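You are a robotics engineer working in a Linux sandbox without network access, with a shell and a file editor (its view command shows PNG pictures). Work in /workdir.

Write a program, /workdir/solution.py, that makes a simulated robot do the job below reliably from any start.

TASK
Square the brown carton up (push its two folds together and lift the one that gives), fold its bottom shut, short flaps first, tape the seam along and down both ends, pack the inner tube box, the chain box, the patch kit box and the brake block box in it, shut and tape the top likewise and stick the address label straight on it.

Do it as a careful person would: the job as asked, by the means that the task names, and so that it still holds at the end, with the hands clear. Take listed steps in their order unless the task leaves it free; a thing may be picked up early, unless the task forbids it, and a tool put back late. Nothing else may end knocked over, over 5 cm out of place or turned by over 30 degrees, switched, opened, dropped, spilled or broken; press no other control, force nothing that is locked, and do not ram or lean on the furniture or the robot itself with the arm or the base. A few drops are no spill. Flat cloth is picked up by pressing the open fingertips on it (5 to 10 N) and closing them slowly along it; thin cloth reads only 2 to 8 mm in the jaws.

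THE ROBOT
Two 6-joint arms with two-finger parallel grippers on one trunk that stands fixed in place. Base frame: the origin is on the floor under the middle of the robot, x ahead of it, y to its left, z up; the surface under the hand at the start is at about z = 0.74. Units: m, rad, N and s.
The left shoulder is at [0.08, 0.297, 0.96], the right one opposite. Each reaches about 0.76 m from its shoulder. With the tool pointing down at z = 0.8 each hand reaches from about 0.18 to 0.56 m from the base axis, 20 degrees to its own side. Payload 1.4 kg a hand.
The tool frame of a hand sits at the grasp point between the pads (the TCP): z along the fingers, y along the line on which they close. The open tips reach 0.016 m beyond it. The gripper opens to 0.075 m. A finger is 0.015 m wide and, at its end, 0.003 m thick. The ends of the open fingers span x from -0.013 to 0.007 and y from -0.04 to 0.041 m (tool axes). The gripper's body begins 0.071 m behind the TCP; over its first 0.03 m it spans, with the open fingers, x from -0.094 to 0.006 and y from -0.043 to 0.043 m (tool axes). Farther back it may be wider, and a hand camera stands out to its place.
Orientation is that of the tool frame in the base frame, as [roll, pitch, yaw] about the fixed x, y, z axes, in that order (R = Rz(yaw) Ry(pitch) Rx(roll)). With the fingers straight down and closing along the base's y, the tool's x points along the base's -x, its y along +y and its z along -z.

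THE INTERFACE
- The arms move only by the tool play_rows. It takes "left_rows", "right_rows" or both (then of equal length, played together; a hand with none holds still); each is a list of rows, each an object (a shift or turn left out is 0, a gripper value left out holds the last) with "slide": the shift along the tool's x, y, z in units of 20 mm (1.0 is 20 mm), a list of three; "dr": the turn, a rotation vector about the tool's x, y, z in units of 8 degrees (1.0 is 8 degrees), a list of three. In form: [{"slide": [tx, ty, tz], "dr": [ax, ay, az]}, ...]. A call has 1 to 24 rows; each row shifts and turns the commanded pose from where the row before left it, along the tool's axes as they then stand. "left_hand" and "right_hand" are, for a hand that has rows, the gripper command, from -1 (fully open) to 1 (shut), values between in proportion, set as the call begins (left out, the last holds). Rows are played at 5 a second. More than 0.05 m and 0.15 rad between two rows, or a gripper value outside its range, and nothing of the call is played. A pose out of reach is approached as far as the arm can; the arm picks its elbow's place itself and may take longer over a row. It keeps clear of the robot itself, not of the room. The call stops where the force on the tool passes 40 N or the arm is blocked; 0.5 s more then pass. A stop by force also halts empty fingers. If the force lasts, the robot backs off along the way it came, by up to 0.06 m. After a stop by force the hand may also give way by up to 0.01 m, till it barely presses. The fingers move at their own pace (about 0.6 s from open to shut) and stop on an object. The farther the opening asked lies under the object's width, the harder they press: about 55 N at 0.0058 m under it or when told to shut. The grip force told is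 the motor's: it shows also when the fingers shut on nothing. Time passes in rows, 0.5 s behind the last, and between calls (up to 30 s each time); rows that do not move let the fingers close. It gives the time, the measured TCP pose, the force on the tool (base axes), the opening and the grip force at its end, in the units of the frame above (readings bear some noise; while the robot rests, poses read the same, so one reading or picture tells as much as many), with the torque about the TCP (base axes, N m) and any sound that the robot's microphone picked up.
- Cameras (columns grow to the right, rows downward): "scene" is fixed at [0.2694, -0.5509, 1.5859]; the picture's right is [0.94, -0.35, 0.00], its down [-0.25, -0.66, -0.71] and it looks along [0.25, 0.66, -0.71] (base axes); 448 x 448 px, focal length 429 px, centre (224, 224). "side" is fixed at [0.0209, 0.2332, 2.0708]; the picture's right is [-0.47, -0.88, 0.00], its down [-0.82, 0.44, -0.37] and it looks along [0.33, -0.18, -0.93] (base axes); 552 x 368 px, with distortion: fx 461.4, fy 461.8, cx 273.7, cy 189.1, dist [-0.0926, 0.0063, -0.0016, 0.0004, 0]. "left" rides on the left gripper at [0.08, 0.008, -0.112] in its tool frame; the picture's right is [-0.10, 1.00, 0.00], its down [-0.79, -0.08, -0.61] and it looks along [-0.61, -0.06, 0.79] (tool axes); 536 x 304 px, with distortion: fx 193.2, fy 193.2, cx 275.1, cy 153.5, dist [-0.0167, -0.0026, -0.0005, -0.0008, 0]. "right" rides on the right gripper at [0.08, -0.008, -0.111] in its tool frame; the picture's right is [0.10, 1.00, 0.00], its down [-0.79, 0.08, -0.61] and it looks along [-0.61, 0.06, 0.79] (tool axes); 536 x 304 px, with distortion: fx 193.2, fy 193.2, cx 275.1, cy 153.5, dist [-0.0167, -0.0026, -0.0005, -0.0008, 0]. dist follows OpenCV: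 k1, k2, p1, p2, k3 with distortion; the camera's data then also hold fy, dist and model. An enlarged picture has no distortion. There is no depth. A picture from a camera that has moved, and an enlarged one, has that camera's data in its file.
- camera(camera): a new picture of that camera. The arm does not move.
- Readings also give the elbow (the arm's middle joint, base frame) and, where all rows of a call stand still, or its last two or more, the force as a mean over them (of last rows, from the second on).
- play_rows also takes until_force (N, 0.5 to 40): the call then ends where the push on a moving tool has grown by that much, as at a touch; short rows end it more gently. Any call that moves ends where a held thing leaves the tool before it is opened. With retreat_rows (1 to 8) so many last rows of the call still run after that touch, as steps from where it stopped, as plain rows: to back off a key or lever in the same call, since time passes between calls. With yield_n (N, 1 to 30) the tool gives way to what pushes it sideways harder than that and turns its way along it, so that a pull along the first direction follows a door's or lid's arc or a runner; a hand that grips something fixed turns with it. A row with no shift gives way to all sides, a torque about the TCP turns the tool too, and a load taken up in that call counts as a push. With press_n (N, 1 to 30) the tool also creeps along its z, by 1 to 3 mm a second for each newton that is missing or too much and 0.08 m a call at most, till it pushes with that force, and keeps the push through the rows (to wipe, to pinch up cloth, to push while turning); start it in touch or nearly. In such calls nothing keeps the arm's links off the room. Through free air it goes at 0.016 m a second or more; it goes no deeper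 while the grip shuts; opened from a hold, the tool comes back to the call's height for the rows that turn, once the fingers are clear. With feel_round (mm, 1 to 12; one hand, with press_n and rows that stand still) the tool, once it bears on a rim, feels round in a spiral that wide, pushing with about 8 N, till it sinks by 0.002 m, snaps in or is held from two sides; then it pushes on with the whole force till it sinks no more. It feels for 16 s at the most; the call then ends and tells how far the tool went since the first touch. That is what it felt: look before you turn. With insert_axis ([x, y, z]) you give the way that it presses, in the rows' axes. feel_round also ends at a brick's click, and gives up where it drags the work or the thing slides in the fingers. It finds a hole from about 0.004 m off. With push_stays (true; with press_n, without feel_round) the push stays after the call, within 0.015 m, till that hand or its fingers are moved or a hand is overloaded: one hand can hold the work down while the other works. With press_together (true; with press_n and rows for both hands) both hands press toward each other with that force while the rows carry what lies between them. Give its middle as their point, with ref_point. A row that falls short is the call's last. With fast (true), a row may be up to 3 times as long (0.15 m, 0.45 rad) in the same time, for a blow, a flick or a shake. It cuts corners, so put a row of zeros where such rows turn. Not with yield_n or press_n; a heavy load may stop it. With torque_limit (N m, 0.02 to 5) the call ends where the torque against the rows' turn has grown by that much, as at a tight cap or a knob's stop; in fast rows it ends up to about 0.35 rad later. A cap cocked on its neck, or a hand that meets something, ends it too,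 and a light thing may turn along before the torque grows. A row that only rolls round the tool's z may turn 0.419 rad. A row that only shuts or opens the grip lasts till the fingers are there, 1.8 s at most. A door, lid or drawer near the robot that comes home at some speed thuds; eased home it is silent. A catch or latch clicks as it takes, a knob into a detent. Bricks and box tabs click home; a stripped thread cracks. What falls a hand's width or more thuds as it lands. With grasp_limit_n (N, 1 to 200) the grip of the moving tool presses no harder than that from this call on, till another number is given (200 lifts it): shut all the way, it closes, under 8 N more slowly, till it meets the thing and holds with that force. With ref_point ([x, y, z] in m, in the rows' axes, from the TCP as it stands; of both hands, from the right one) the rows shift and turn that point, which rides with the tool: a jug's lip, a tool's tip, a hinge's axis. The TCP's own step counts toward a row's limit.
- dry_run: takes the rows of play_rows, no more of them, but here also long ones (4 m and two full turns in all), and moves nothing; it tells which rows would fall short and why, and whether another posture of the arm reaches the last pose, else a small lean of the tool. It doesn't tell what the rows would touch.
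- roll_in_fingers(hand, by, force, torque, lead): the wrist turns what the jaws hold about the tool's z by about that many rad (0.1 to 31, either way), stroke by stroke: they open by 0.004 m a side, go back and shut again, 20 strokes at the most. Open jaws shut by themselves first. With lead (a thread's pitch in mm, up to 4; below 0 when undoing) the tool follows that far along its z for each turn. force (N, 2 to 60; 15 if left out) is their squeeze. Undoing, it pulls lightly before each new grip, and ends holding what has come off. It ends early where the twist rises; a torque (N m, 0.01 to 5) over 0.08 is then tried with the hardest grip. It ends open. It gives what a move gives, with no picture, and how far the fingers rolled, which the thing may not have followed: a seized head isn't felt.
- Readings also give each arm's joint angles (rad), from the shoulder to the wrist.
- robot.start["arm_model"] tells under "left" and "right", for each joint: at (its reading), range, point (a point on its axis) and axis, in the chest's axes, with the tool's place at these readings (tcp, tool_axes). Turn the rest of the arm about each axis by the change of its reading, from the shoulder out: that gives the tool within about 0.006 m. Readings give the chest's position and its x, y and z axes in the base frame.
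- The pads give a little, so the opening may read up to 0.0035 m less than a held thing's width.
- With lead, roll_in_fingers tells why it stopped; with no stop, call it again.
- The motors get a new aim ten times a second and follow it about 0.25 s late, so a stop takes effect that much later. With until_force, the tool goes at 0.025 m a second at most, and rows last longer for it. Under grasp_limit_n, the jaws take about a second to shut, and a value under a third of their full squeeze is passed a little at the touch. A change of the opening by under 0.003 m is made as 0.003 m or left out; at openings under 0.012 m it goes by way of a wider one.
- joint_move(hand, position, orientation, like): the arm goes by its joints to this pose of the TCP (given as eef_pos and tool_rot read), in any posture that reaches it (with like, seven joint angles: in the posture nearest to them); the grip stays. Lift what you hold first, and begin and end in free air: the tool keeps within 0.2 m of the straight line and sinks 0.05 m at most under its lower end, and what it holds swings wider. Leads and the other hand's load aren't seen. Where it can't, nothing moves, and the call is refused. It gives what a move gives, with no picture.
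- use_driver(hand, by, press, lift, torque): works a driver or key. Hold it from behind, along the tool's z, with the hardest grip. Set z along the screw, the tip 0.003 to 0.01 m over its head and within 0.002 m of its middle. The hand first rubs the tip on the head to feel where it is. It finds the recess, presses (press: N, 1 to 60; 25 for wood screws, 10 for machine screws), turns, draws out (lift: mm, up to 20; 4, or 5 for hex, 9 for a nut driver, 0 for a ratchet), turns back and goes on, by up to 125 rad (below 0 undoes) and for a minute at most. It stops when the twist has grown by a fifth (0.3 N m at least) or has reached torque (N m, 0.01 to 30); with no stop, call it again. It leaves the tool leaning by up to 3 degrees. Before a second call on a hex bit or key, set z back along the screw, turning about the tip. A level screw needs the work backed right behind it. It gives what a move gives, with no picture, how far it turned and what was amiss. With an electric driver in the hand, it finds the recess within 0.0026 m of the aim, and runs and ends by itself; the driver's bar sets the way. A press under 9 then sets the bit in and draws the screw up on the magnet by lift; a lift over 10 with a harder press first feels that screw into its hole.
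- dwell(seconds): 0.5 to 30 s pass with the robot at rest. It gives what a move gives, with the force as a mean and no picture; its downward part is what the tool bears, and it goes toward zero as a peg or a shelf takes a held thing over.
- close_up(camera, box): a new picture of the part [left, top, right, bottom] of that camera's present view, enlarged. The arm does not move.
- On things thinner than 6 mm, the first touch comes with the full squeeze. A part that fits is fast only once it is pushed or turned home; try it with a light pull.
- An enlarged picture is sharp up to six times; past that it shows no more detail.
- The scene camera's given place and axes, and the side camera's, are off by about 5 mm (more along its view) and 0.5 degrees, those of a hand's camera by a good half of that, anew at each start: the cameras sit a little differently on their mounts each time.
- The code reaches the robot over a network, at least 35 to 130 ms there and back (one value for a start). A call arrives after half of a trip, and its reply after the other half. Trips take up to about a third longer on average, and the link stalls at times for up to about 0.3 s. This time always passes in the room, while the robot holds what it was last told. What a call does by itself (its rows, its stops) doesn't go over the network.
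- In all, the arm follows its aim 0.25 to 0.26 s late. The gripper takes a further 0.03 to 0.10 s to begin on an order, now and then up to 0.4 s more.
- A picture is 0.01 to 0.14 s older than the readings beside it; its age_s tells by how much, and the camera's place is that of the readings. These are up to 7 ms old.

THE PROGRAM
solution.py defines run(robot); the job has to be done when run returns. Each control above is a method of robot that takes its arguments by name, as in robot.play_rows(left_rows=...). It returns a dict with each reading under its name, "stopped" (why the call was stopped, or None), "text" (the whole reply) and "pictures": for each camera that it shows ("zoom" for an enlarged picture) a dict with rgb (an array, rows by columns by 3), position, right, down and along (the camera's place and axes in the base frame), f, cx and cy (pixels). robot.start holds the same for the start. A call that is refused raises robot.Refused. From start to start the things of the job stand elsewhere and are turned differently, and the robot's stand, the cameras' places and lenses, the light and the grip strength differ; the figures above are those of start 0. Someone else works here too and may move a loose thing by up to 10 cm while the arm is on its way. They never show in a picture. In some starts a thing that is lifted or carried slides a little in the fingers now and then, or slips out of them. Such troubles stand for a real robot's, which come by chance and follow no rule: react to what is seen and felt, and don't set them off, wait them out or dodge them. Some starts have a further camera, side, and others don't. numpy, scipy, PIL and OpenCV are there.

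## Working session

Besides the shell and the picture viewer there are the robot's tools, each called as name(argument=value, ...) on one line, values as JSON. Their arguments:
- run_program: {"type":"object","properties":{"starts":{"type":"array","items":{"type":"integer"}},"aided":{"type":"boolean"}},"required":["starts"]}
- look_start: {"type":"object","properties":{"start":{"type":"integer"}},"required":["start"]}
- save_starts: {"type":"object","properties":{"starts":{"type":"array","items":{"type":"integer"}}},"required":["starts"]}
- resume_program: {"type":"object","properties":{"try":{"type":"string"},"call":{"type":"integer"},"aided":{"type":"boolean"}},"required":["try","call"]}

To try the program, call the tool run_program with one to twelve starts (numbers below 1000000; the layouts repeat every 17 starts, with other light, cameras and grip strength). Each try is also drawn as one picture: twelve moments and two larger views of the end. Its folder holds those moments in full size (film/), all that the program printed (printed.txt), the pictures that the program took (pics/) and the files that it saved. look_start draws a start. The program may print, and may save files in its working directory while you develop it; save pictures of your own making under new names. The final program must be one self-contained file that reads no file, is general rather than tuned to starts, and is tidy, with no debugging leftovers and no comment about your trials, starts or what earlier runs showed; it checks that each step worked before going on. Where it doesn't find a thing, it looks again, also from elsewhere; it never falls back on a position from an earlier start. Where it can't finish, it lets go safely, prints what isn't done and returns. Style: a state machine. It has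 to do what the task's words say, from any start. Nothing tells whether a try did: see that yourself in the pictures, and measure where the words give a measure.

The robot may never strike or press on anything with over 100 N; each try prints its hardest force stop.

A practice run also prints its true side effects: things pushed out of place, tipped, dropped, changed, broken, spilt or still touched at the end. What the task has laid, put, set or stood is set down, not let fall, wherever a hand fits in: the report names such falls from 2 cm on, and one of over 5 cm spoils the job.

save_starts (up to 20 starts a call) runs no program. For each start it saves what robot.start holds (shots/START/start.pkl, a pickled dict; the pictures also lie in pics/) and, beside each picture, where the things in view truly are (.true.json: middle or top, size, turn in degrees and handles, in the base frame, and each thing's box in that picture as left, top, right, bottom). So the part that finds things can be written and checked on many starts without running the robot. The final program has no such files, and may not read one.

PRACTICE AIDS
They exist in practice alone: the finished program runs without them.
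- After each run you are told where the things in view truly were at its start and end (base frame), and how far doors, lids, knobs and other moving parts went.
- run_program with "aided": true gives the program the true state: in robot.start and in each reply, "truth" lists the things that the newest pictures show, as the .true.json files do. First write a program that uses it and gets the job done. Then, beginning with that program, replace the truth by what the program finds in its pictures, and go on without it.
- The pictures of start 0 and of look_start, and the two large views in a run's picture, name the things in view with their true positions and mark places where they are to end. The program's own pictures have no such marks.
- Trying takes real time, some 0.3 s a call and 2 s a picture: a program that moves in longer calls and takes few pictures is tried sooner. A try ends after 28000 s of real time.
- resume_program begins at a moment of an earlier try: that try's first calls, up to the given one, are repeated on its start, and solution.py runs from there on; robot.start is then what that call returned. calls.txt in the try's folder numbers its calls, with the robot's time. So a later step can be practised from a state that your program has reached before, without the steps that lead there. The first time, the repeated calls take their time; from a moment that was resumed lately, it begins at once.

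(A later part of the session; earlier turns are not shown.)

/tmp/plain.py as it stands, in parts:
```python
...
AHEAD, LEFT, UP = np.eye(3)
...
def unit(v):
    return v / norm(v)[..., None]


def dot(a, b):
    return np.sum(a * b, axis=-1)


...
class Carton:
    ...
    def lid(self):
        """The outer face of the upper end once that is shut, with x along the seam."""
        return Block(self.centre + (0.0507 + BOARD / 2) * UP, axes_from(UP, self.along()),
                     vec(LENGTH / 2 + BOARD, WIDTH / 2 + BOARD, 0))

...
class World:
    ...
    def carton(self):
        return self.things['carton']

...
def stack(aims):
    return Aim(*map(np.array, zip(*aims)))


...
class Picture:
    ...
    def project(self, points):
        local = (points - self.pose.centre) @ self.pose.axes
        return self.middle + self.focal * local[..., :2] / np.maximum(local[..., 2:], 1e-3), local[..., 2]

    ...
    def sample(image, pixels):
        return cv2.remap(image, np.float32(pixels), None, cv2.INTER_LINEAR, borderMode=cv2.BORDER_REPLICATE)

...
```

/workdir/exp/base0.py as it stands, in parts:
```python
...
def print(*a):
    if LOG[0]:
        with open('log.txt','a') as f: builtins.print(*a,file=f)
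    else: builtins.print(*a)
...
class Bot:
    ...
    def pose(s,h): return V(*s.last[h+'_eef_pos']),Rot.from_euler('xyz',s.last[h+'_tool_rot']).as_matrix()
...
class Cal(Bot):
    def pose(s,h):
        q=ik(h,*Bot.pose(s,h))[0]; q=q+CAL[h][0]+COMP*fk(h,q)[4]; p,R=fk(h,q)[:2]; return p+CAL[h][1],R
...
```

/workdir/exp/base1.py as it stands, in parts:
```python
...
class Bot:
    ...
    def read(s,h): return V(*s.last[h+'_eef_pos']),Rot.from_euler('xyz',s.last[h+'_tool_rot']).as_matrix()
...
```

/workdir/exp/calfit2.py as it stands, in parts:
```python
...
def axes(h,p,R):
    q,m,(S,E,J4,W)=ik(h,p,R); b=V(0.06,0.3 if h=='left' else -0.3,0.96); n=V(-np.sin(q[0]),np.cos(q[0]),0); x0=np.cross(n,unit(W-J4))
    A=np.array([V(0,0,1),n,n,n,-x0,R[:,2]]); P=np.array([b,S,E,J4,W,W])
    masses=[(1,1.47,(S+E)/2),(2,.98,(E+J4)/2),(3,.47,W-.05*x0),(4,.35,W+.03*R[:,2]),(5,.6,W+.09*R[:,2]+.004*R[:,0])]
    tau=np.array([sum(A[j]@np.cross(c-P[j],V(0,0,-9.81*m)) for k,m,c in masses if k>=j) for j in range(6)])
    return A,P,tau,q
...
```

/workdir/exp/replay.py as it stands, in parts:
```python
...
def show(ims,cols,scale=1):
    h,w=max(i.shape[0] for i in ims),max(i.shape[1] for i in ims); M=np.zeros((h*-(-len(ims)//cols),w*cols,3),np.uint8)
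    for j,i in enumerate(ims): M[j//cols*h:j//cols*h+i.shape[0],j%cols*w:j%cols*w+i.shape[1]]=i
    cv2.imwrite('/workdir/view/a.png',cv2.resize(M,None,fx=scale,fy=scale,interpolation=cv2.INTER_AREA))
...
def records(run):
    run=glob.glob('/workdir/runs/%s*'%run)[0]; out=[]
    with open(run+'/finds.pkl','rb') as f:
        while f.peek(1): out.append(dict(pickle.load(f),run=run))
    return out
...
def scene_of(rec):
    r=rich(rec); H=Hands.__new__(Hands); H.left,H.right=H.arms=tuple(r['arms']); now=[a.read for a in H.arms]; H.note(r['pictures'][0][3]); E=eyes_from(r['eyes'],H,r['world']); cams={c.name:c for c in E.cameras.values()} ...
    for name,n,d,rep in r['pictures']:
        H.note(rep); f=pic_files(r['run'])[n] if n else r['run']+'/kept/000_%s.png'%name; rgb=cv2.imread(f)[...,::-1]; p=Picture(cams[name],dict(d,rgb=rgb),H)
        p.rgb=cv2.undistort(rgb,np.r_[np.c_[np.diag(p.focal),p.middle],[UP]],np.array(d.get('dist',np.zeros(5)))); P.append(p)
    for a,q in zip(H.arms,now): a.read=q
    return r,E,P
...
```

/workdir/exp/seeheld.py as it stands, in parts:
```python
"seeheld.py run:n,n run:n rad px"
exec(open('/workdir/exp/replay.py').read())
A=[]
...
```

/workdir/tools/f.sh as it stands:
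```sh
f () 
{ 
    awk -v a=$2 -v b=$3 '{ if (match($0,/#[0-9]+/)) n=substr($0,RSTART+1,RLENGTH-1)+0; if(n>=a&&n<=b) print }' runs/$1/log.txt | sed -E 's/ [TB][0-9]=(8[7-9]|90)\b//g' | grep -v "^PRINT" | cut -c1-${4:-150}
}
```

View /workdir/view/a.png

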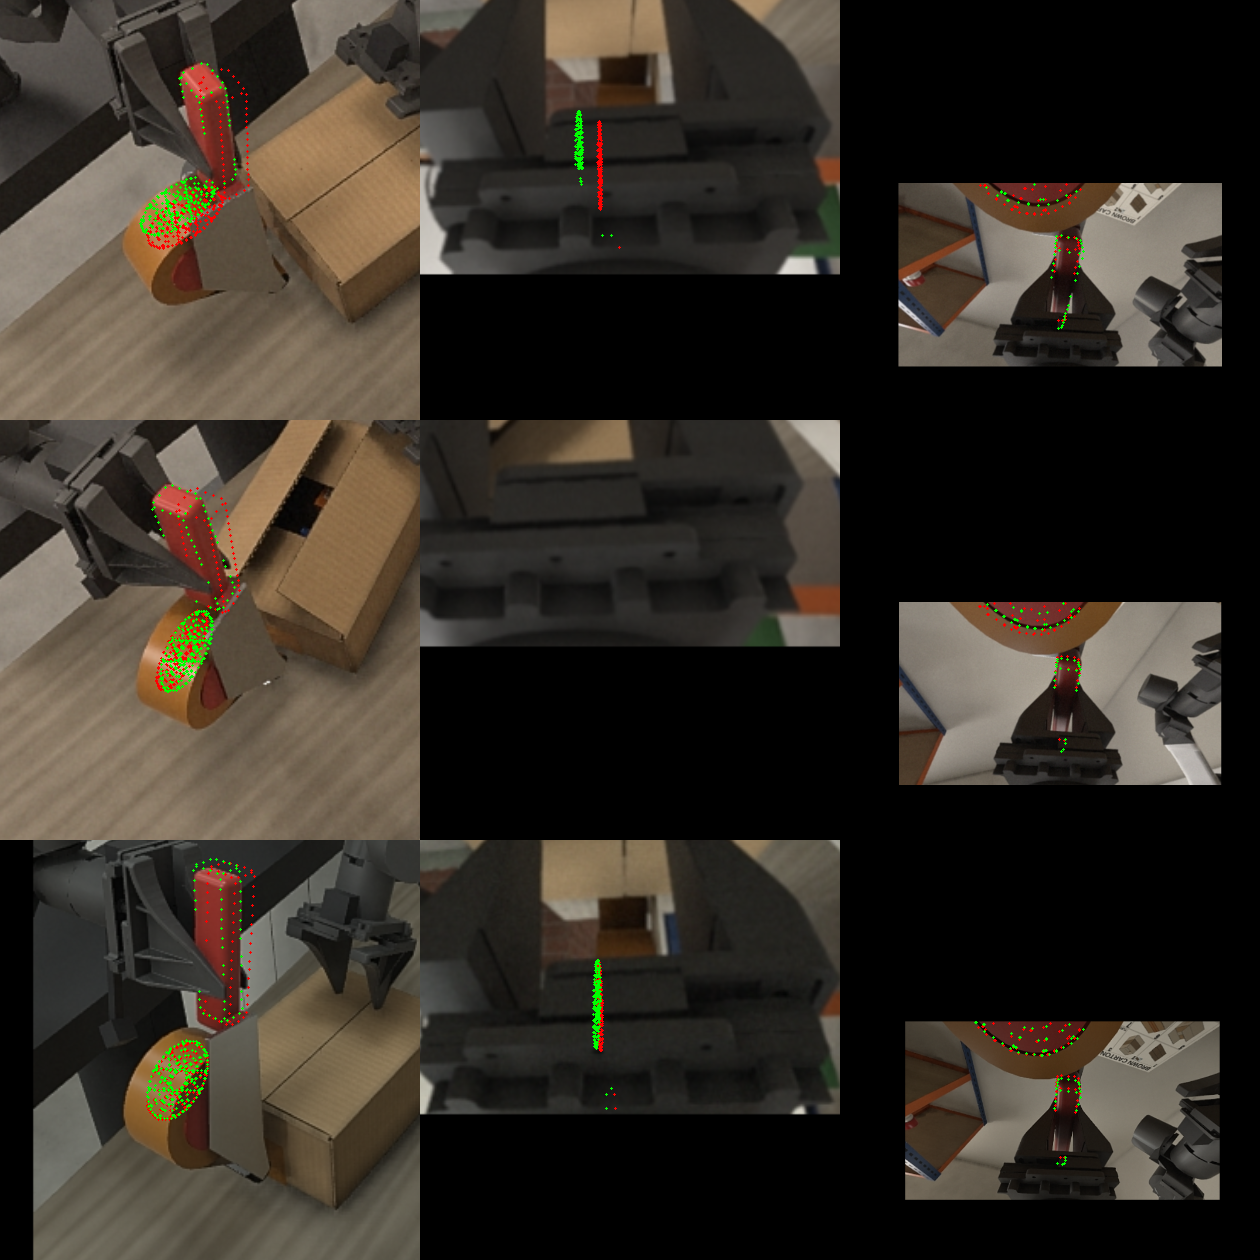

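```bash
cd /workdir; source tools/f.sh; f 107_start106 275 315 170; echo; f 107_start106 755 796 170; echo; f 107_start106 1020 1060 170; echo;  f 107_start106 1468 1500 170; echo; f 107_start106 1772 1815 170
```

```text
#279 tape carton 0.397 -0.086 0.871 u87 z-1.00 th89 | off 2 sl 4.42/0.07 0s -5 -1 -1 yaw-0.3 th-0 T0-3 T3+5 
#282 held gun slid [-3.  0.  2.] [-0.1 -0.1 -1.5] +7 -3 +6 yaw-11.4 tilt-2.0 | +5 -2 +2 yaw-12.4 tilt-2.2 |
   #285 None ['heard: rip']
   roll #285 [-0.126 -0.02  79.     4.     0.   ] [-118.   -4.  -14.]
   roll #286 [-0.126 -0.003 79.     2.5    0.   ] [-117.   -7.    6.]
   roll #287 [-0.121  0.003 79.     2.5    0.   ] [-111.   -6.   12.]
   roll #288 [-0.116  0.009 79.     2.5    0.   ] [-98.  -4.  16.]
   #289 None ['heard: rip, rip']
   roll #289 [-0.015  0.012 92.     1.    -4.5  ] [-10.  -1.  15.]
=== #289 tape_far_end t=462 cpu=61 
#293 tape_far_end carton 0.397 -0.086 0.871 u87 z-1.00 th89 T0=-3 T3=5 | off 2 sl 2.57/0.02 0s -6 -2 -1 yaw+0.1 th-0  
   #294 None ['heard: rip, rip, rip']
   #295 None ['heard: rip']
   #296 None ['heard: rip']
   roll #296 [ 0.085  0.012  5.     0.5   -4.   ] [85.  4. 10.]
#301 tape_far_end carton 0.396 -0.086 0.871 u87 z-1.00 th89 T0=-3 | off 2 sl 4.08/0.06 0s -4 -2 -1 yaw-0.9 th+0 T3+4 
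   #303 None ['heard: rip']
   roll #303 [ 0.122  0.008  5.     0.    -1.   ] [123.   4.   8.]
   roll #304 [ 0.134 -0.015  5.     0.     0.   ] [134.   5. -15.]
   #305 None ['heard: rip']
   roll #305 [ 0.126 -0.06  11.     0.     0.   ] [130.   2. -62.]
   #308 None ['heard: snap']
#313 held gun slid [ 0. -1.  3.] [ 0.2 -1.   3.7] +8 -2 +3 yaw+0.1 tilt-0.3 | +6 +0 +8 yaw+3.8 tilt-0.2 |
   felt 12.3

#761 tape carton 0.397 -0.082 0.792 u83 z1.00 th89 | off 1 sl 3.97/0.09 0s -3 -1 +0 yaw+0.1 th+1  
#764 held gun slid [-7.  2. 18.] [-0.2 -0.5 -2.9] +5 -1 +7 yaw-11.3 tilt-1.8 | -13 +2 -1 yaw-14.4 tilt-2.3 |
   roll #769 [-0.126 -0.02  79.     4.     0.   ] [-113.   -6.  -12.]
   roll #770 [-0.126 -0.003 79.     2.5    0.   ] [-104.   -7.    8.]
   roll #771 [-0.121  0.003 79.     2.5    0.   ] [-96.  -7.  13.]
   roll #772 [-0.015  0.012 92.     1.    -4.5  ] [-15.   4.  10.]
=== #772 tape_far_end t=1186 cpu=112 
#775 tape_far_end carton 0.397 -0.082 0.792 u83 z1.00 th89 | off 3 s 1.50/0.06 0s -4 -2 +0 yaw+0.7 th-0  
   roll #777 [ 0.085  0.012 35.     0.5   -4.   ] [92.  3.  6.]
#782 tape_far_end carton 0.397 -0.082 0.792 u83 z1.00 th89 T1=53 | off 2 sl 2.45/0.04 0s -3 -1 +0 yaw+0.4 th+1 T1+37 <<<<37
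   roll #784 [ 0.122  0.008 35.     0.    -1.   ] [124.   3.   2.]
   roll #785 [ 0.134 -0.015 35.     0.     0.   ] [135.   4. -17.]
   roll #786 [ 0.126 -0.06  41.     0.     0.   ] [133.   2. -63.]
#794 held gun slid [ 1. -0. -6.] [ 0.5 -0.9  3.8] +12 -2 +19 yaw-1.5 tilt-0.2 | +8 +1 +15 yaw+2.3 tilt-0.9 |
   felt 5.3

#1022 tape carton 0.398 -0.082 0.792 u81 z1.00 th89 | off 3 sl 3.90/0.10 0s -3 -0 +0 yaw-0.4 th+1  
#1025 held gun slid [-5. -0. 17.] [-0.3 -0.1 -2.7] +5 -3 +6 yaw-13.0 tilt-2.0 | -12 +1 -1 yaw-14.0 tilt-2.1 |
   roll #1030 [-0.126 -0.02  79.     4.     0.   ] [-113.   -5.  -10.]
   roll #1031 [-0.126 -0.003 79.     2.5    0.   ] [-105.   -7.   11.]
   roll #1032 [-0.121  0.003 79.     2.5    0.   ] [-95.  -6.  15.]
   #1033 None ['heard: rip']
   roll #1033 [-0.015  0.012 92.     1.    -4.5  ] [-14.   1.  12.]
=== #1033 tape_far_end t=1703 cpu=147 
#1036 tape_far_end carton 0.398 -0.082 0.792 u81 z1.00 th89 | off 4 s 1.50/0.06 0s -4 -2 +0 yaw+0.6 th+0  
   #1037 None ['heard: snap']
   #1038 None ['heard: rip']
   roll #1038 [ 0.085  0.012 35.     0.5   -4.   ] [90.  1.  6.]
#1046 tape_far_end carton 0.398 -0.082 0.792 u81 z1.00 th89 T1=53 | off 2 sl 2.25/0.03 0s -3 -1 +0 yaw+0.3 th+1 T1+37 <<<<37
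   roll #1048 [ 0.122  0.008 35.     0.    -1.   ] [122.   3.   5.]
   roll #1049 [ 0.134 -0.015 35.     0.     0.   ] [134.   4. -18.]
   roll #1050 [ 0.126 -0.06  41.     0.     0.   ] [132.   1. -66.]
#1058 held gun slid [-1. -0. -4.] [ 0.7 -0.9  4.3] +10 -3 +18 yaw-1.6 tilt-0.4 | +8 +2 +14 yaw+2.7 tilt-0.5 |
   felt 6.2

#1470 tape carton 0.397 -0.091 0.792 u94 z1.00 th89 T1=53 | off 0 sl 3.22/0.09 0s -3 +0 +0 yaw-0.4 th+1 T1+37 <<<<37
#1473 held gun slid [-5.  1.  1.] [ 0.1 -0.2 -0.7] +7 +1 +6 yaw-9.8 tilt-2.2 | +6 -0 +2 yaw-10.6 tilt-2.4 |
   #1477 None ['heard: rip']
   roll #1477 [-0.126 -0.02  79.     4.     0.   ] [-123.   -8.  -13.]
   roll #1478 [-0.126 -0.003 79.     2.5    0.   ] [-109.  -11.   10.]
   roll #1479 [-0.121  0.003 79.     2.5    0.   ] [-100.   -8.   13.]
   #1480 None ['heard: snap']
   roll #1480 [-0.015  0.012 92.     1.    -4.5  ] [-16.   0.   9.]
=== #1480 tape_far_end t=2667 cpu=207 
#1483 tape_far_end carton 0.397 -0.091 0.792 u94 z1.00 th89 T1=40 | off 2 s 1.46/0.02 0s -4 -1 +0 yaw-0.1 th+1 T1+50 <<<<50
   roll #1486 [ 0.085  0.012 15.     0.5   -4.   ] [84. -2. 11.]
#1493 tape_far_end carton 0.397 -0.091 0.792 u94 z1.00 th89 T1=46 | off 1 sl 3.21/0.09 0s -3 -1 +0 yaw+0.1 th+0 T1+44 <<<<44
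   #1494 stopped in row 14 (left hand): the force on the tool passed its limit at 44 N (the readings are from after the stop); the commanded pose is now the measured one 
TROUBLE a move was cut short: stopped in row 14 (left hand): the force on the tool passed its limit at 44 N (the readings are from after the stop); the commanded pose is 
l [ 0.34  -0.078  0.878] err [0 0 0] dq [ 0. -0.  0. -0. -0.  0.] F [ 0. -0. -0.] w 0.0000
r [0.382 0.189 0.943] err [0 0 0] dq [0. 0. 0. 0. 0. 0.] F [ 0.   0.1 -2.2] w 0.0217
=== #1496 take_stock t=2702 cpu=209 

#1775 tape carton 0.404 -0.076 0.792 u87 z1.00 th89 | off 2 sl 3.91/0.11 0s -3 -0 +0 yaw-0.4 th+0  
#1778 held gun slid [-4.  1.  4.] [ 0.1 -0.8 -2.4] +5 -2 +6 yaw-12.6 tilt-1.9 | -0 -1 +1 yaw-17.7 tilt-2.7 |
   #1783 None ['heard: rip']
   roll #1783 [-0.126 -0.02  79.     4.     0.   ] [-117.   -5.  -15.]
   roll #1784 [-0.126 -0.003 79.     2.5    0.   ] [-112.   -9.    7.]
   roll #1785 [-0.121  0.003 79.     2.5    0.   ] [-109.   -6.   11.]
   roll #1786 [-0.116  0.009 79.     2.5    0.   ] [-94.  -6.  16.]
   #1787 None ['heard: rip, rip']
   roll #1787 [-0.015  0.012 92.     1.    -4.5  ] [-9. -2. 13.]
=== #1787 tape_far_end t=3312 cpu=253 
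#1791 tape_far_end carton 0.404 -0.076 0.792 u87 z1.00 th89 | off 3 sl 1.74/0.03 0s -3 -2 +0 yaw+0.4 th+0  
   #1792 None ['heard: rip, rip, rip']
   #1793 None ['heard: rip, rip']
   roll #1793 [ 0.085  0.012 30.     0.5   -4.   ] [85.  1.  8.]
#1800 tape_far_end carton 0.404 -0.076 0.792 u87 z1.00 th89 | off 1 sl 3.68/0.08 0s -2 -2 +0 yaw+0.4 th+0  
   #1802 None ['heard: rip']
   roll #1802 [ 0.122  0.008 30.     0.    -1.   ] [121.   1.   8.]
   roll #1803 [ 0.134 -0.015 30.     0.     0.   ] [135.   4. -18.]
   #1804 None ['heard: rip, snap, rip']
   roll #1804 [ 0.126 -0.06  36.     0.     0.   ] [132.   0. -69.]
   #1807 None ['heard: snap']
#1812 held gun slid [ 1. -1.  1.] [0.4 0.1 4. ] +9 -2 +7 yaw-0.6 tilt-0.8 | +6 +1 +8 yaw+3.4 tilt-0.7 |
   felt 11.9
```

```bash
cd /workdir; sed -n 268,362p src/35_holds.py
```

```text
                 lambda: short_flap_plan(world, left, carton, side, 0.062),
                 lambda: short_flap_plan(world, right, carton, 2 - side, 0.052, spanning)):
        cost += plan()[1] if cost < UNFIT else UNFIT
    return cost


def brace_plan(world, arm, lid, others):
    """Shut fingertips that press the carton to the table beside the seam."""
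    index, along, across = grid(np.arange(len(STEEP)), (-0.06, -0.02, 0.02, 0.06), (-0.048, 0.048))
    point = lid.centre + np.c_[along, -across] @ lid.axes[:, :2].T
    cost = 3 * np.abs(along - 0.02) + 2 * (1 + STEEP[index, 2, 2])
    return choose(arm, [Stage(touch_aims(point + above * UP, -UP, STEEP[index], force), world.around(), cost, spheres)
                        for above, force, spheres in ((0.03, 0, None), (0, 13, others))], 0, rigid=True)


def gun_hold(lean, flipped):
    """A hold on the gun's handle, in the gun's frame; flipped, the hand camera looks over the roll."""
    along = -0.06 if flipped else 0.001 * lean - 0.082
    return Aim(vec(along, HANDLE[1], -0.002), turn(LEFT, -lean) @ DOWN @ turn(UP, 180 * flipped))


def roller_aim(hold, lid, along, height, slope, ahead=0.0, up=0.0):
    """The gun's roller at a place in the seam's plane, with the gun sloping down to it from its handle."""
    axes = axes_from(LEFT, -vec(np.cos(slope * DEG), 0, np.sin(slope * DEG))) @ hold.axes
    return placed(Aim(vec(along, 0, height), axes, (ROLLER - hold.point) @ hold.axes, vec(ahead, 0, up)), lid)


# Places of the roller, as (along the seam, over the lid, slope of the gun, push along the seam, push upward).
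WALL_RUN, WALL_DEPTH = LENGTH / 2 + BOARD + ROLLER_RADIUS, 0.045
FAR_DEPTH = 0.06    # the tape ends up to two centimetres behind the roller
TAPE_BEFORE = (-WALL_RUN - 0.02, -WALL_DEPTH, 79, 0, 0)
TAPE_UP = [(-WALL_RUN, -WALL_DEPTH, 79, 0, 0), (-WALL_RUN, -WALL_DEPTH, 79, 4, 0), (-WALL_RUN, -0.02, 79, 4, 0)]
TAPE_CLIMB = [(-WALL_RUN + 0.8 * rise, rise - 0.003, 79, 2.5, 0) for rise in np.arange(0, 0.035, 0.006)]
TAPE_OVER = [(-0.108, ROLLER_RADIUS, 79, 1.5, -4), (-0.015, ROLLER_RADIUS, 92, 1, -4.5)]
TAPE_OFF = [(WALL_RUN + 0.012, -0.05, 42, 0, 0), (WALL_RUN + 0.045, -0.02, 56, 0, 0), (WALL_RUN + 0.05, 0.045, 60, 0, 0)]


def tape_along(slope):
    return [(0.03, ROLLER_RADIUS, 70, 1, -4.5), (0.06, ROLLER_RADIUS, 45, 1, -4.5), (0.085, ROLLER_RADIUS, slope, 0.5, -4)]


def tape_round(slope, beyond=0.008):
    return [(0.108, ROLLER_RADIUS, slope, 0.5, -4), (0.122, 0.0085, slope, 0, -1),
            (WALL_RUN + beyond, 0.003, slope, 0, 0), (WALL_RUN + beyond, -0.015, slope, 0, 0)]


def tape_down(slope):
    return [(WALL_RUN, -0.015, slope, -4, 0), (WALL_RUN, -FAR_DEPTH, slope + 6, -4, -0.5),
            (WALL_RUN, -FAR_DEPTH, slope + 6, 0, 0)]


def with_gun(arm, hold):
    loaded = copy(arm)
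    loaded.load(hold, GUN_SPHERES, GUN_WEIGHT, ROLL)
    loaded.opening = 0.02
    return loaded


def taping_plan(world, left, right, lid, holds):
    """A hold on the gun and its slope at the far wall, low enough for the left arm to reach over it."""
    options, blocks = [], world.around()
    for hold in holds:
        loaded = with_gun(right, hold)
        start = way_cost(loaded, [roller_aim(hold, lid, *place) for place in [TAPE_BEFORE] + TAPE_UP + TAPE_CLIMB[:4] + TAPE_OVER], blocks)
        for slope in range(-10, 36, 5) if start < UNFIT else (20,):
            way = [roller_aim(hold, lid, *place) for place in tape_along(slope) + tape_round(slope) + tape_down(slope) + TAPE_OFF]
            options.append(((hold, slope, swept(loaded, way[3:-3])), start + way_cost(loaded, way, blocks) + 0.02 * abs(slope)))
    return search(options, lambda option: (option[:2], brace_plan(world, left, lid, option[2])[1]), 2.5)


TAPING_HOLDS = [gun_hold(lean, True) for lean in range(-12, 13, 3)]
GUN_HOLDS = [gun_hold(lean, False) for lean in (0, 10, 20, 30, 40)] + TAPING_HOLDS
GUN_JAWS = 0.055


def grasp_costs(arm, holds, thing, blocks, opening):
    """The cost of each hold on a thing that lies on the table, with the way down to it."""
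    return np.max([posture_costs(arm, Stage(shifted(placed(holds, thing), above * UP), blocks), opening)[1]
                   for above in (0, 0.07)], 0)


def gun_costs(world, arm, gun, holds):
    return grasp_costs(arm, stack(holds), gun, world.all_but('gun'), GUN_JAWS)


def gun_aside(world, arm, gun):
    """A place for the gun well to the right and across the arm, where it can be gripped the other way round."""
    here, options = gun_costs(world, arm, gun, GUN_HOLDS), []
    for distance, direction, across in zip(*grid(np.arange(0.33, 0.5, 0.03), range(-70, -10, 5), (70, 82, 94))):
        axes = turn(UP, direction + across)
        centre = arm.base + distance * heading(direction) - axes @ HANDLE
        place = gun._replace(centre=vec(*centre[:2], gun.centre[2]), axes=axes)
        centres, radii = place.centre + GUN_SPHERES[:, :3] @ axes.T, GUN_SPHERES[:, 3]
        if centres[:, 0].min() > world.table_edge + 0.02 and clearance(centres, radii, world.all_but('gun')) > 0.025:
            cost = np.min(here + gun_costs(world, arm, place, GUN_HOLDS)) + gun_costs(world, arm, place, TAPING_HOLDS).mean()
```

```bash
cd /workdir; cat > exp/lid.py <<'EOF'
"lid.py run... : unfolded lid + end walls from each tape picture"
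exec(open('/workdir/exp/replay.py').read())
A=[]
for run in sys.argv[1:]:
    for rec in records(run):
        if rec['kind']!='tape': continue
        r,E,P=scene_of(rec); p=P[0]; lid=E.world.carton.lid()
        s,t=np.meshgrid(np.arange(-.2135,.2135,.001),np.arange(.083,-.083,-.001)); e=.1135
        X=lid.centre+np.stack([np.clip(s,-e,e),t,-np.maximum(abs(s)-e,0)],-1)@lid.axes.T
        im=p.sample(p.rgb[...,::-1].copy(),p.project(X)[0]); N=np.where((abs(s)>e)[...,None],np.sign(s)[...,None]*lid.axes[:,0],UP)
        im[dot(unit(p.pose.centre-X),N)<.1]=0
        cv2.putText(im,'%s #%d %s'%(run[-3:],r['n'],p.camera.name),(3,12),0,.4,(0,255,255)); A.append(im)
show(A,3)
EOF
OMP_NUM_THREADS=1 python3 exp/lid.py 107_start104 107_start106 107_start107
```

```text
(no output)
```

View /workdir/view/a.png

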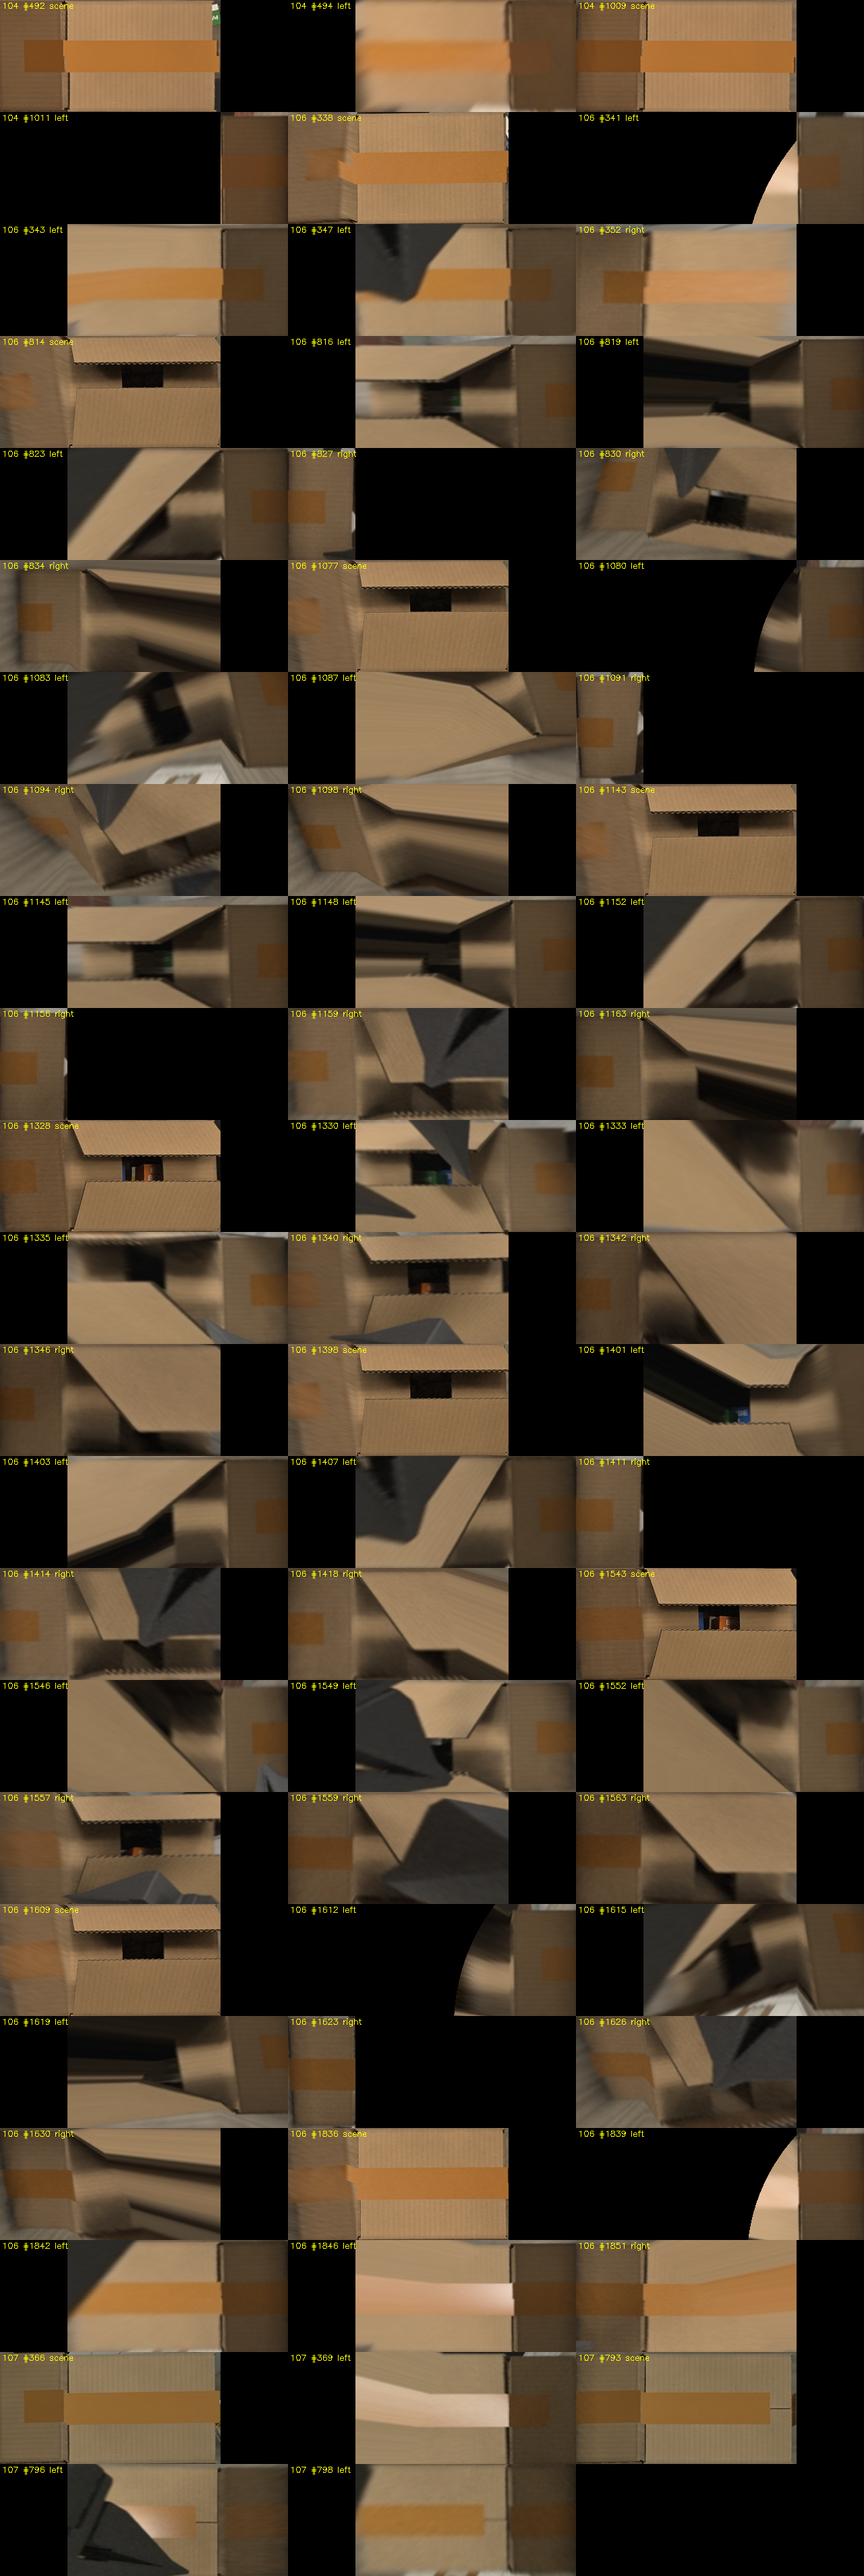

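```bash
cd /workdir; source tools/f.sh; f 107_start107 730 815 170; echo; f 107_start107 274 305 170; echo;  f 107_start104 430 470 150; echo; f 107_start104 950 985 150
```

```text
#732 tape carton 0.405 -0.088 0.792 u84 z1.00 th90 | off 1 sl 3.79/0.11 0s -3 +3 +0 yaw+0.3 th+1  
#735 held gun slid [1. 1. 7.] [ 0.1  2.7 -1.8] +2 +2 +4 yaw-7.0 tilt-1.4 | -2 +4 +4 yaw+8.9 tilt+1.2 |
   #740 None ['heard: rip']
   roll #740 [-0.126 -0.02  79.     4.     0.   ] [-115.   -8.   -8.]
   roll #741 [-0.126 -0.003 79.     2.5    0.   ] [-106.  -13.   15.]
   roll #742 [-0.121  0.003 79.     2.5    0.   ] [-97. -11.  21.]
   #743 None ['heard: rip, rip']
   roll #743 [-0.015  0.012 92.     1.    -4.5  ] [-16.  -0.  16.]
=== #743 tape_far_end t=1205 cpu=109 
#747 tape_far_end carton 0.405 -0.089 0.792 u84 z1.00 th90 | off 3 sl 1.94/0.01 0s -4 +2 +0 yaw+0.8 th+1  
   #748 None ['heard: rip, rip, rip']
   #749 None ['heard: rip, rip']
   roll #749 [ 0.085  0.012 30.     0.5   -4.   ] [89. -1.  8.]
#757 tape_far_end carton 0.405 -0.088 0.792 u84 z1.00 th90 | off 2 sl 3.63/0.07 0s -3 +2 +0 yaw+0.7 th+1  
   roll #759 [ 0.122  0.008 30.     0.    -1.   ] [125.   1.   6.]
   roll #760 [ 0.134 -0.015 30.     0.     0.   ] [133.   2. -12.]
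   #761 None ['heard: snap, rip, rip, snap, rip']
   roll #761 [ 0.126 -0.06  36.     0.     0.   ] [132.  -3. -60.]
   #764 None ['heard: snap']
#769 held gun slid [-2.  1. -1.] [ 0.1 -0.4  0.5] +3 -5 +5 yaw-0.6 tilt+0.7 | +4 -4 +4 yaw-0.1 tilt+0.5 |
   felt 11.8
#788 put_down gun [ 0.382 -0.561  0.769] 23 | off 8 sr 0.83/0.00 0s +1 -3 +0 yaw+0.7 
=== #788 check_tape t=1290 cpu=112 
#792 check_tape carton 0.405 -0.089 0.792 u84 z1.00 th90 | off 2 sl 2.36/0.02 0s -4 +2 +0 yaw+0.9 th+0  
   gains #793 scene [ 0.55  0.56 -0.03  0.55  0.  ]
   gains #796 left [ 0.    0.   -0.02  0.    0.  ]
   gains #798 left [0.   0.55 0.25 0.   0.4 ]
=== #800 return_gun t=1318 cpu=112 
#806 take_gun gun [ 0.38  -0.562  0.769] 22 | off 3 sr 2.09/0.01 0s -1 -4 +0 yaw+0.3 
#815 held gun slid [-1. -2.  3.] [-0.3 -2.2  1.1] -0 +0 +0 yaw+1.4 tilt+0.4 | -2 +4 -0 yaw+2.4 tilt+2.0 |
   felt 16.1

#275 tape carton 0.405 -0.086 0.871 u82 z-1.00 th90 T1=4 T3=-4 | off 1 sl 4.37/0.10 0s -5 +3 -1 yaw-0.1 th-1 T3+8 <<<<8
#278 held gun slid [-5.  1.  6.] [-1.  -0.6 -0.3] +2 +5 +5 yaw-7.9 tilt-1.7 | -4 +4 -1 yaw-11.2 tilt-2.1 |
   #280 None ['heard: rip']
   roll #280 [-0.126 -0.02  79.     4.     0.   ] [-119.   -4.  -14.]
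   roll #281 [-0.126 -0.003 79.     2.5    0.   ] [-111.   -5.    7.]
   roll #282 [-0.121  0.003 79.     2.5    0.   ] [-107.   -5.   11.]
   roll #283 [-0.116  0.009 79.     2.5    0.   ] [-98.  -2.  15.]
   #284 None ['heard: rip, rip']
   roll #284 [-0.015  0.012 92.     1.    -4.5  ] [-12.   1.  11.]
=== #284 tape_far_end t=494 cpu=65 
#288 tape_far_end carton 0.401 -0.085 0.871 u82 z-1.00 th90 T1=4 T3=5 | off 4 sl 3.02/0.05 0s -5 +0 -1 yaw+0.2 th-0  
   #289 None ['heard: rip, rip']
   #290 None ['heard: rip, rip, rip']
   roll #290 [ 0.085  0.012 25.     0.5   -4.   ] [85.  2.  7.]
#296 tape_far_end carton 0.399 -0.085 0.871 u82 z-1.00 th90 | off 2 sl 4.26/0.04 0s -2 -1 -1 yaw-0.3 th-0  
   #298 None ['heard: rip']
   roll #298 [ 0.122  0.008 25.     0.    -1.   ] [123.   2.   2.]
   roll #299 [ 0.134 -0.015 25.     0.     0.   ] [134.   3. -20.]
   #300 None ['heard: rip']
   roll #300 [ 0.126 -0.06  31.     0.     0.   ] [130.   2. -67.]
   #302 None ['left hand out of reach, approached as far as the arm can: row 3 (row 3: the arm would meet the other arm; short by 0.011 m and 0.017 rad)']
TROUBLE a move was cut short: out of reach #304 ['tape_far_end:2393', 'stand_back:1979', 'travel:1321', 'move:1253']
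l [ 0.383 -0.001  1.026] err [0 0 0] dq [ 0.  0. -0.  0.  0.  0.] F [-0.   0.   0.1] w 0.0000
r [0.441 0.197 0.992] err [0 0 0] dq [0. 0. 0. 0. 0. 0.] F [-0.   0.  -1.9] w 0.0219
=== #304 take_stock t=540 cpu=66 

#434 tape carton 0.408 -0.071 0.871 u83 z-1.00 th91 T1=3 T2=-3 | off 1 sl 3.52/0.10 0s -0 +4 -1 yaw+0.2 th-0  
#437 held gun slid [-0. -0.  2.] [-0.3 -0.2 -2.3] +2 -3 +2 yaw-3.3 tilt-0.7 | +1 -0 +0 yaw-4.6 tilt-0.9 |
   #442 None ['heard: rip, rip']
   roll #442 [-0.126 -0.02  79.     4.     0.   ] [-120.   -2.  -14.]
   roll #443 [-0.126 -0.003 79.     2.5    0.   ] [-115.   -5.    8.]
   roll #444 [-0.121  0.003 79.     2.5    0.   ] [-113.   -3.   10.]
   roll #445 [-0.116  0.009 79.     2.5    0.   ] [-97.  -3.  17.]
   #446 None ['heard: rip, rip']
   roll #446 [-0.015  0.012 92.     1.    -4.5  ] [-10.   0.  14.]
=== #446 tape_far_end t=751 cpu=93 
#450 tape_far_end carton 0.408 -0.071 0.871 u83 z-1.00 th91 T1=3 | off 1 sl 2.56/0.04 0s +0 +4 -1 yaw+0.1 th-0 T2-3 
   #451 None ['heard: rip, rip, rip']
   #452 None ['heard: rip, rip']
   roll #452 [ 0.085  0.012 30.     0.5   -4.   ] [87.  4.  8.]
#460 tape_far_end carton 0.406 -0.071 0.871 u83 z-1.00 th91 T1=3 | off 4 sl 4.19/0.04 0s +0 +0 -1 yaw-0.3 th+0  
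   #462 None ['heard: rip']
   roll #462 [ 0.122  0.008 30.     0.    -1.   ] [123.   5.   6.]
   roll #463 [ 0.134 -0.015 30.     0.     0.   ] [136.   4. -16.]
   #464 None ['heard: rip']
   roll #464 [ 0.126 -0.06  36.     0.     0.   ] [131.   3. -64.]
   #467 None ['heard: snap']

#951 tape carton 0.397 -0.088 0.792 u83 z1.00 th91 | off 2 sl 3.08/0.12 0s +1 +2 +0 yaw-0.4 th+1  
#954 held gun slid [-3. -0.  3.] [-0.  -1.3 -1.8] +2 +1 +3 yaw-8.4 tilt-1.6 | -2 +3 -1 yaw-17.2 tilt-2.9 |
   #959 None ['heard: rip']
   roll #959 [-0.126 -0.02  79.     4.     0.   ] [-119.   -4.  -13.]
   roll #960 [-0.126 -0.003 79.     2.5    0.   ] [-113.   -6.    6.]
   roll #961 [-0.121  0.003 79.     2.5    0.   ] [-106.   -6.   11.]
   roll #962 [-0.116  0.009 79.     2.5    0.   ] [-91.  -6.  17.]
   #963 None ['heard: rip, rip']
   roll #963 [-0.015  0.012 92.     1.    -4.5  ] [-11.   2.  11.]
=== #963 tape_far_end t=1542 cpu=153 
#967 tape_far_end carton 0.397 -0.088 0.792 u83 z1.00 th91 | off 2 sl 1.52/0.03 0s +0 +1 +0 yaw+0.1 th+0  
   #968 None ['heard: rip, rip, rip']
   #969 None ['heard: rip, rip']
   roll #969 [ 0.085  0.012 30.     0.5   -4.   ] [90.  2.  7.]
#976 tape_far_end carton 0.397 -0.088 0.792 u83 z1.00 th91 | off 2 sl 3.50/0.06 0s +1 +0 +0 yaw+0.3 th+0  
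   #978 None ['heard: rip']
   roll #978 [ 0.122  0.008 30.     0.    -1.   ] [126.   3.   2.]
   roll #979 [ 0.134 -0.015 30.     0.     0.   ] [135.   3. -18.]
   #980 None ['heard: rip, snap, rip']
   roll #980 [ 0.126 -0.06  36.     0.     0.   ] [133.   0. -64.]
   #983 None ['heard: snap']
```

```bash
cd /workdir; cat > /tmp/t.py <<'EOF'
exec(open('/workdir/exp/replay.py').read())
for rec in records('107_start107'):
    if rec['n'] in (735,747,757):
        print(rec['n'],{k:v for k,v in rec['truth'].items() if 'gun' in k or 'tape' in k})
print(list(rec['truth']))
EOF
OMP_NUM_THREADS=1 python3 /tmp/t.py; grep -n "tilt" exp/aid.py | cut -c230-500; cat exp/dev.py | cut -c1-330
```

```text
735 {'red tape gun': {'name': 'red tape gun', 'centre': [0.386, -0.254, 0.944], 'size': [0.307, 0.125, 0.058], 'yaw': -90.0, 'tilt': 91, 'foot_top_z': [0.781, 1.108], 'handles': [[0.388, -0.218, 1.033]]}}
747 {'red tape gun': {'name': 'red tape gun', 'centre': [0.401, -0.156, 0.999], 'size': [0.307, 0.125, 0.058], 'yaw': -157.0, 'tilt': 89, 'foot_top_z': [0.844, 1.153], 'handles': [[0.404, -0.138, 1.092]]}}
757 {'red tape gun': {'name': 'red tape gun', 'centre': [0.424, 0.091, 0.969], 'size': [0.307, 0.125, 0.058], 'yaw': -97.0, 'tilt': 90, 'foot_top_z': [0.84, 1.097], 'handles': [[0.435, 0.181, 0.999]]}}
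['brown carton', 'inner tube box', 'brown carton inside', 'chain box', 'patch kit box', 'brake block box', 'address label', 'brown carton back top flap', 'brown carton left top flap', 'brown carton front top flap', 'brown carton back wall', 'brown carton right top flap', 'brown carton left wall', 'brown carton back bottom flap', 'brown carton left bottom flap', 'brown carton front bottom flap']
me,p))[0],np.arccos(min(1,p.axes[2,2]))/DEG-t['tilt']) for p in(a,b)] if t else []))
# ---- dev helpers
from scipy.optimize import least_squares
import pickle, builtins, traceback, time
np.set_printoptions(precision=3, suppress=True, linewidth=170)
def log(*a,**k):
    with open('log.txt','a') as f: builtins.print(*a,file=f,**k)
class Spy:
    def __init__(s,robot,n=0):
        s.r=robot; s.start=robot.start; s.Refused=robot.Refused; s.n=n; s.truth={}; s.now={}; s.see(robot.start)
    def see(s,r):
        if r.get('truth'): s.now={**({} if 'left_eef_pos' in r else s.now),**{t['name']:t for t in r['truth']}}; s.truth.update(s.now)
    def __getattr__(s,name):
        def f(**k):
            s.n+=1
            try: r=getattr(s.r,name)(**k)
            except s.Refused as e: log('   #%d refused'%s.n,e); raise
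            s.see(r)
            known=('time_s','left_','right_','chest','left joints','right joints','stops so far','hardest press','stopped')
            ex=[l for l in r['text'].split('\n') if l and not l.startswith(known) and 'times; it has' not in l and l!='taken']
            if (ex or r['stopped']) and name!='dry_run': log('   #%d'%s.n,r['stopped'],ex)
            return r
        return f
NAMES=('left','back','right','front')
def true_carton(T,C):
    th=C.corner; fl={}
    for n in('left','right'):
        if 'brown carton %s wall'%n in T: th=T['brown carton %s wall'%n]['now']
    if 'brown carton back wall' in T: th=180-T['brown carton back wall']['now']
    for i,n in enumerate(NAMES):
        for e,en in((TOP,'top'),(BOTTOM,'bottom')):
            t=T.get('brown carton %s %s flap'%(n,en))
            if t: fl[i,e]=t['now']
    mk=lambda x:C.changed(x[:3],rotation(x[3:])@C.axes,th,fl)
    def res(x):
        c=mk(x); o=[]
        for i,n in enumerate(NAMES):
            t=T.get('brown carton'+('' if n=='front' else ' %s wall'%n))
            if t: o+=list(c.wall(i).centre-t['centre'])
            for e,en in((TOP,'top'),(BOTTOM,'bottom')):
                t=T.get('brown carton %s %s flap'%(n,en))
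                if t: o+=list(c.hinge(i,e)-t['pivot'])
        return np.r_[o,1e-4*x[3:],1e-4*(x[:3]-C.centre)]
    best=None
    for x0 in(ZERO,vec(0,1.5,0),vec(0,-1.5,0),vec(3,0,0),vec(0,0,3)):
        r=least_squares(res,np.r_[C.centre,x0])
        if best is None or r.cost<best.cost: best=r
        if r.cost<1e-4: break
    return mk(best.x)
def cstr(C): return '%.3f %.3f %.3f u%.0f z%.2f th%.0f '%(*C.centre,C.course(),C.axes[2,2],C.corner)+' '.join('%s%d=%.0f'%('TB'[e<0],i,a) for (i,e),a in C.flaps.items() if abs(a)>2)
def astr(H,arm):
    m=arm.measured(arm.aim.at)
    return '%s %s err %s dq %s F %s w %.4f'%(arm.name[0],m.point,np.round((m.point-arm.aim.point)*1e3).astype(int),((arm.sent-arm.read)/DEG).round(1),arm.push(arm.aim.at).round(1),H.width(arm))
MOCK=False
class Unp(pickle.Unpickler):
    def find_class(s,m,n):
        return globals()[n] if n in globals() and not m.startswith(('numpy','scipy','builtins','collections')) else super().find_class(m,n)
def plain(o):
    "strip our classes, so that pickle need not import this module"
    t=type(o)
    if t.__name__ in globals() and globals()[t.__name__] is t and t.__module__==plain.__module__:
        return ('#',t.__name__,plain(tuple(o)) if isinstance(o,tuple) else plain(o.__dict__))
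    if t is dict: return {k:plain(v) for k,v in o.items()}
    if t in(list,tuple): return t(plain(v) for v in o)
    return o
def rich(o):
    t=type(o)
    if t is tuple and len(o)==3 and isinstance(o[0],str) and o[0]=='#':
        c=globals()[o[1]]
        if issubclass(c,tuple): return c(*rich(o[2]))
        x=c.__new__(c); x.__dict__.update(rich(o[2]))
        if o[1]=='Hands': x.arms=(x.left,x.right)
        return x
    if t is dict: return {k:rich(v) for k,v in o.items()}
    if t in(list,tuple): return t(rich(v) for v in o)
    return o
def load_state(f): return rich(pickle.load(open(f,'rb')))
class Dev:
    "experiment context"
    def __init__(s,robot,state):
        d=load_state(state) if state else dict(n=0,truth={},cams=robot.start['pictures'],C=(vec(.4,-.12,.746),np.array([[0,0,1.],[1,0,0],[0,1,0]]),2*DEG)); s.robot=Spy(robot,d['n'])
        if 'H' in d: s.__dict__.update(d); s.H.robot=s.robot; s.robot.truth={**d['truth'],**s.robot.truth}
        else:
            s.H=Hands(s.robot); s.cams=d['cams']; c=d.get('C') or (vec(.4,-.12,.8),np.array([[0,0,1.],[1,0,0],[0,1,0]]),1.5); s.C=Carton(c[0],c[1],c[2]/DEG); s.robot.truth={**d['truth'],**s.robot.truth}
            CAL={'right':(vec(-.6,-.1,-.1,-1.2,2.1,-1.2)*DEG,vec(-.002,-.002,0)),'left':(vec(.6,.1,-.2,2.9,-1.3,-1.4)*DEG,vec(.014,.004,0))}
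            for a in s.H.arms:
                a.offset,a.shift=CAL[a.name]; s.H.restart(a); a.sent=a.wanted=a.joints(*d['sent'][a.name]) if 'sent' in d else a.read; a.opening=s.H.width(a)
                if state and 'sent' not in d and not MOCK: s.robot.joint_move(hand=a.name,position=list(robot.start[a.name+'_eef_pos']),orientation=list(robot.start[a.name+'_tool_rot']))
    def save(s):
        r=s.robot; s.H.robot=None; d={k:v for k,v in s.__dict__.items() if k!='robot'}; d.update(n=r.n,truth=r.truth)
        pickle.dump(plain(d),open('state%d.pkl'%r.n,'wb')); s.H.robot=r; log('saved',r.n)
    def tell(s,tag='',*arms):
        s.C=true_carton(s.robot.now,s.C); log('#%d'%s.robot.n,tag,cstr(s.C))
        for a in arms: log('      ',astr(s.H,a))
        for n,t in s.robot.now.items():
            if not any(k in n for k in('carton','box','label','gun','sheet')): log('    ',{k:v for k,v in t.items() if 'box' not in k})
        return s.C
    def zoom(s,c,X,size):
        if c not in s.cams or c in('left','right'): s.cams[c]=s.robot.camera(camera=c)['pictures'][c]
        p=s.cams[c]; d=X-p['position']; z=d@p['along']; u=vec(p['cx']+p['f']*(d@p['right'])/z,p['cy']+p['f']*(d@p['down'])/z); H,W=p['rgb'].shape[:2]
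        half=min(H/2,size/2*p['f']/z); hw=half*W/H; u[0]=np.clip(u[0],hw,W-hw); u[1]=np.clip(u[1],half,H-half)
        return s.robot.close_up(camera=c,box=[int(u[0]-hw),int(u[1]-half),int(u[0]+hw),int(u[1]+half)])['pictures']['zoom']
    def look(s,X=None,size=.45):
        for c in('scene','side'): s.zoom(c,s.C.centre+.04*UP if X is None else X,size)
    def room(s,gun=True):
        I=np.eye(3); T=s.robot.truth
        B=[Block(vec(.7,0,.64),I,vec(.5,1,.1),.003),Block(vec(-.1,0,.45),I,vec(.235,.42,.45),.015),Block(vec(.4,.57,1),I,vec(1,.1,1),.03),Block(vec(.8,-.12,.9),I,vec(.16,.22,.17),.01)]
        for n,t in T.items():
            if n.endswith(' box') or 'feeder' in n or (gun and 'gun' in n): B.append(Block(vec(*t['centre']),turn(UP,t['yaw']),vec(*t['size'])/2,.005))
        return B
def poke(n,t,roll,pit=0):
    "tool leaning t from the wall plane into horizontal direction n; roll 0: camera toward the wall, 180: outward"
    z=n*np.sin(t*DEG)-UP*np.cos(t*DEG); return turn(n,pit)@axes_from(z,n*np.cos(t*DEG)+UP*np.sin(t*DEG))@turn(UP,roll)
def touch(p,n,A,F=0): return Aim(p,A,TIP_CORNERS[np.argmax(n@A@TIP_CORNERS.T)],F*n)
def inflap(C,side,end,arm):
    f=C.flap(side,end); return np.round((arm.measured(arm.aim.at).point-C.hinge(side,end))@f.axes*1e3).astype(int)
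def inwall(C,side,arm):
    f=C.wall(side); m=arm.measured(arm.aim.at); return '%s az %.0f lean %.0f F %.1f'%(np.round((m.point-f.centre)@f.axes*1e3).astype(int),bearing(-f.axes[:,0]@m.axes),np.arccos(-m.axes[:,2]@f.axes[:,0])/DEG,-arm.push()@f.axes[:,0])
```

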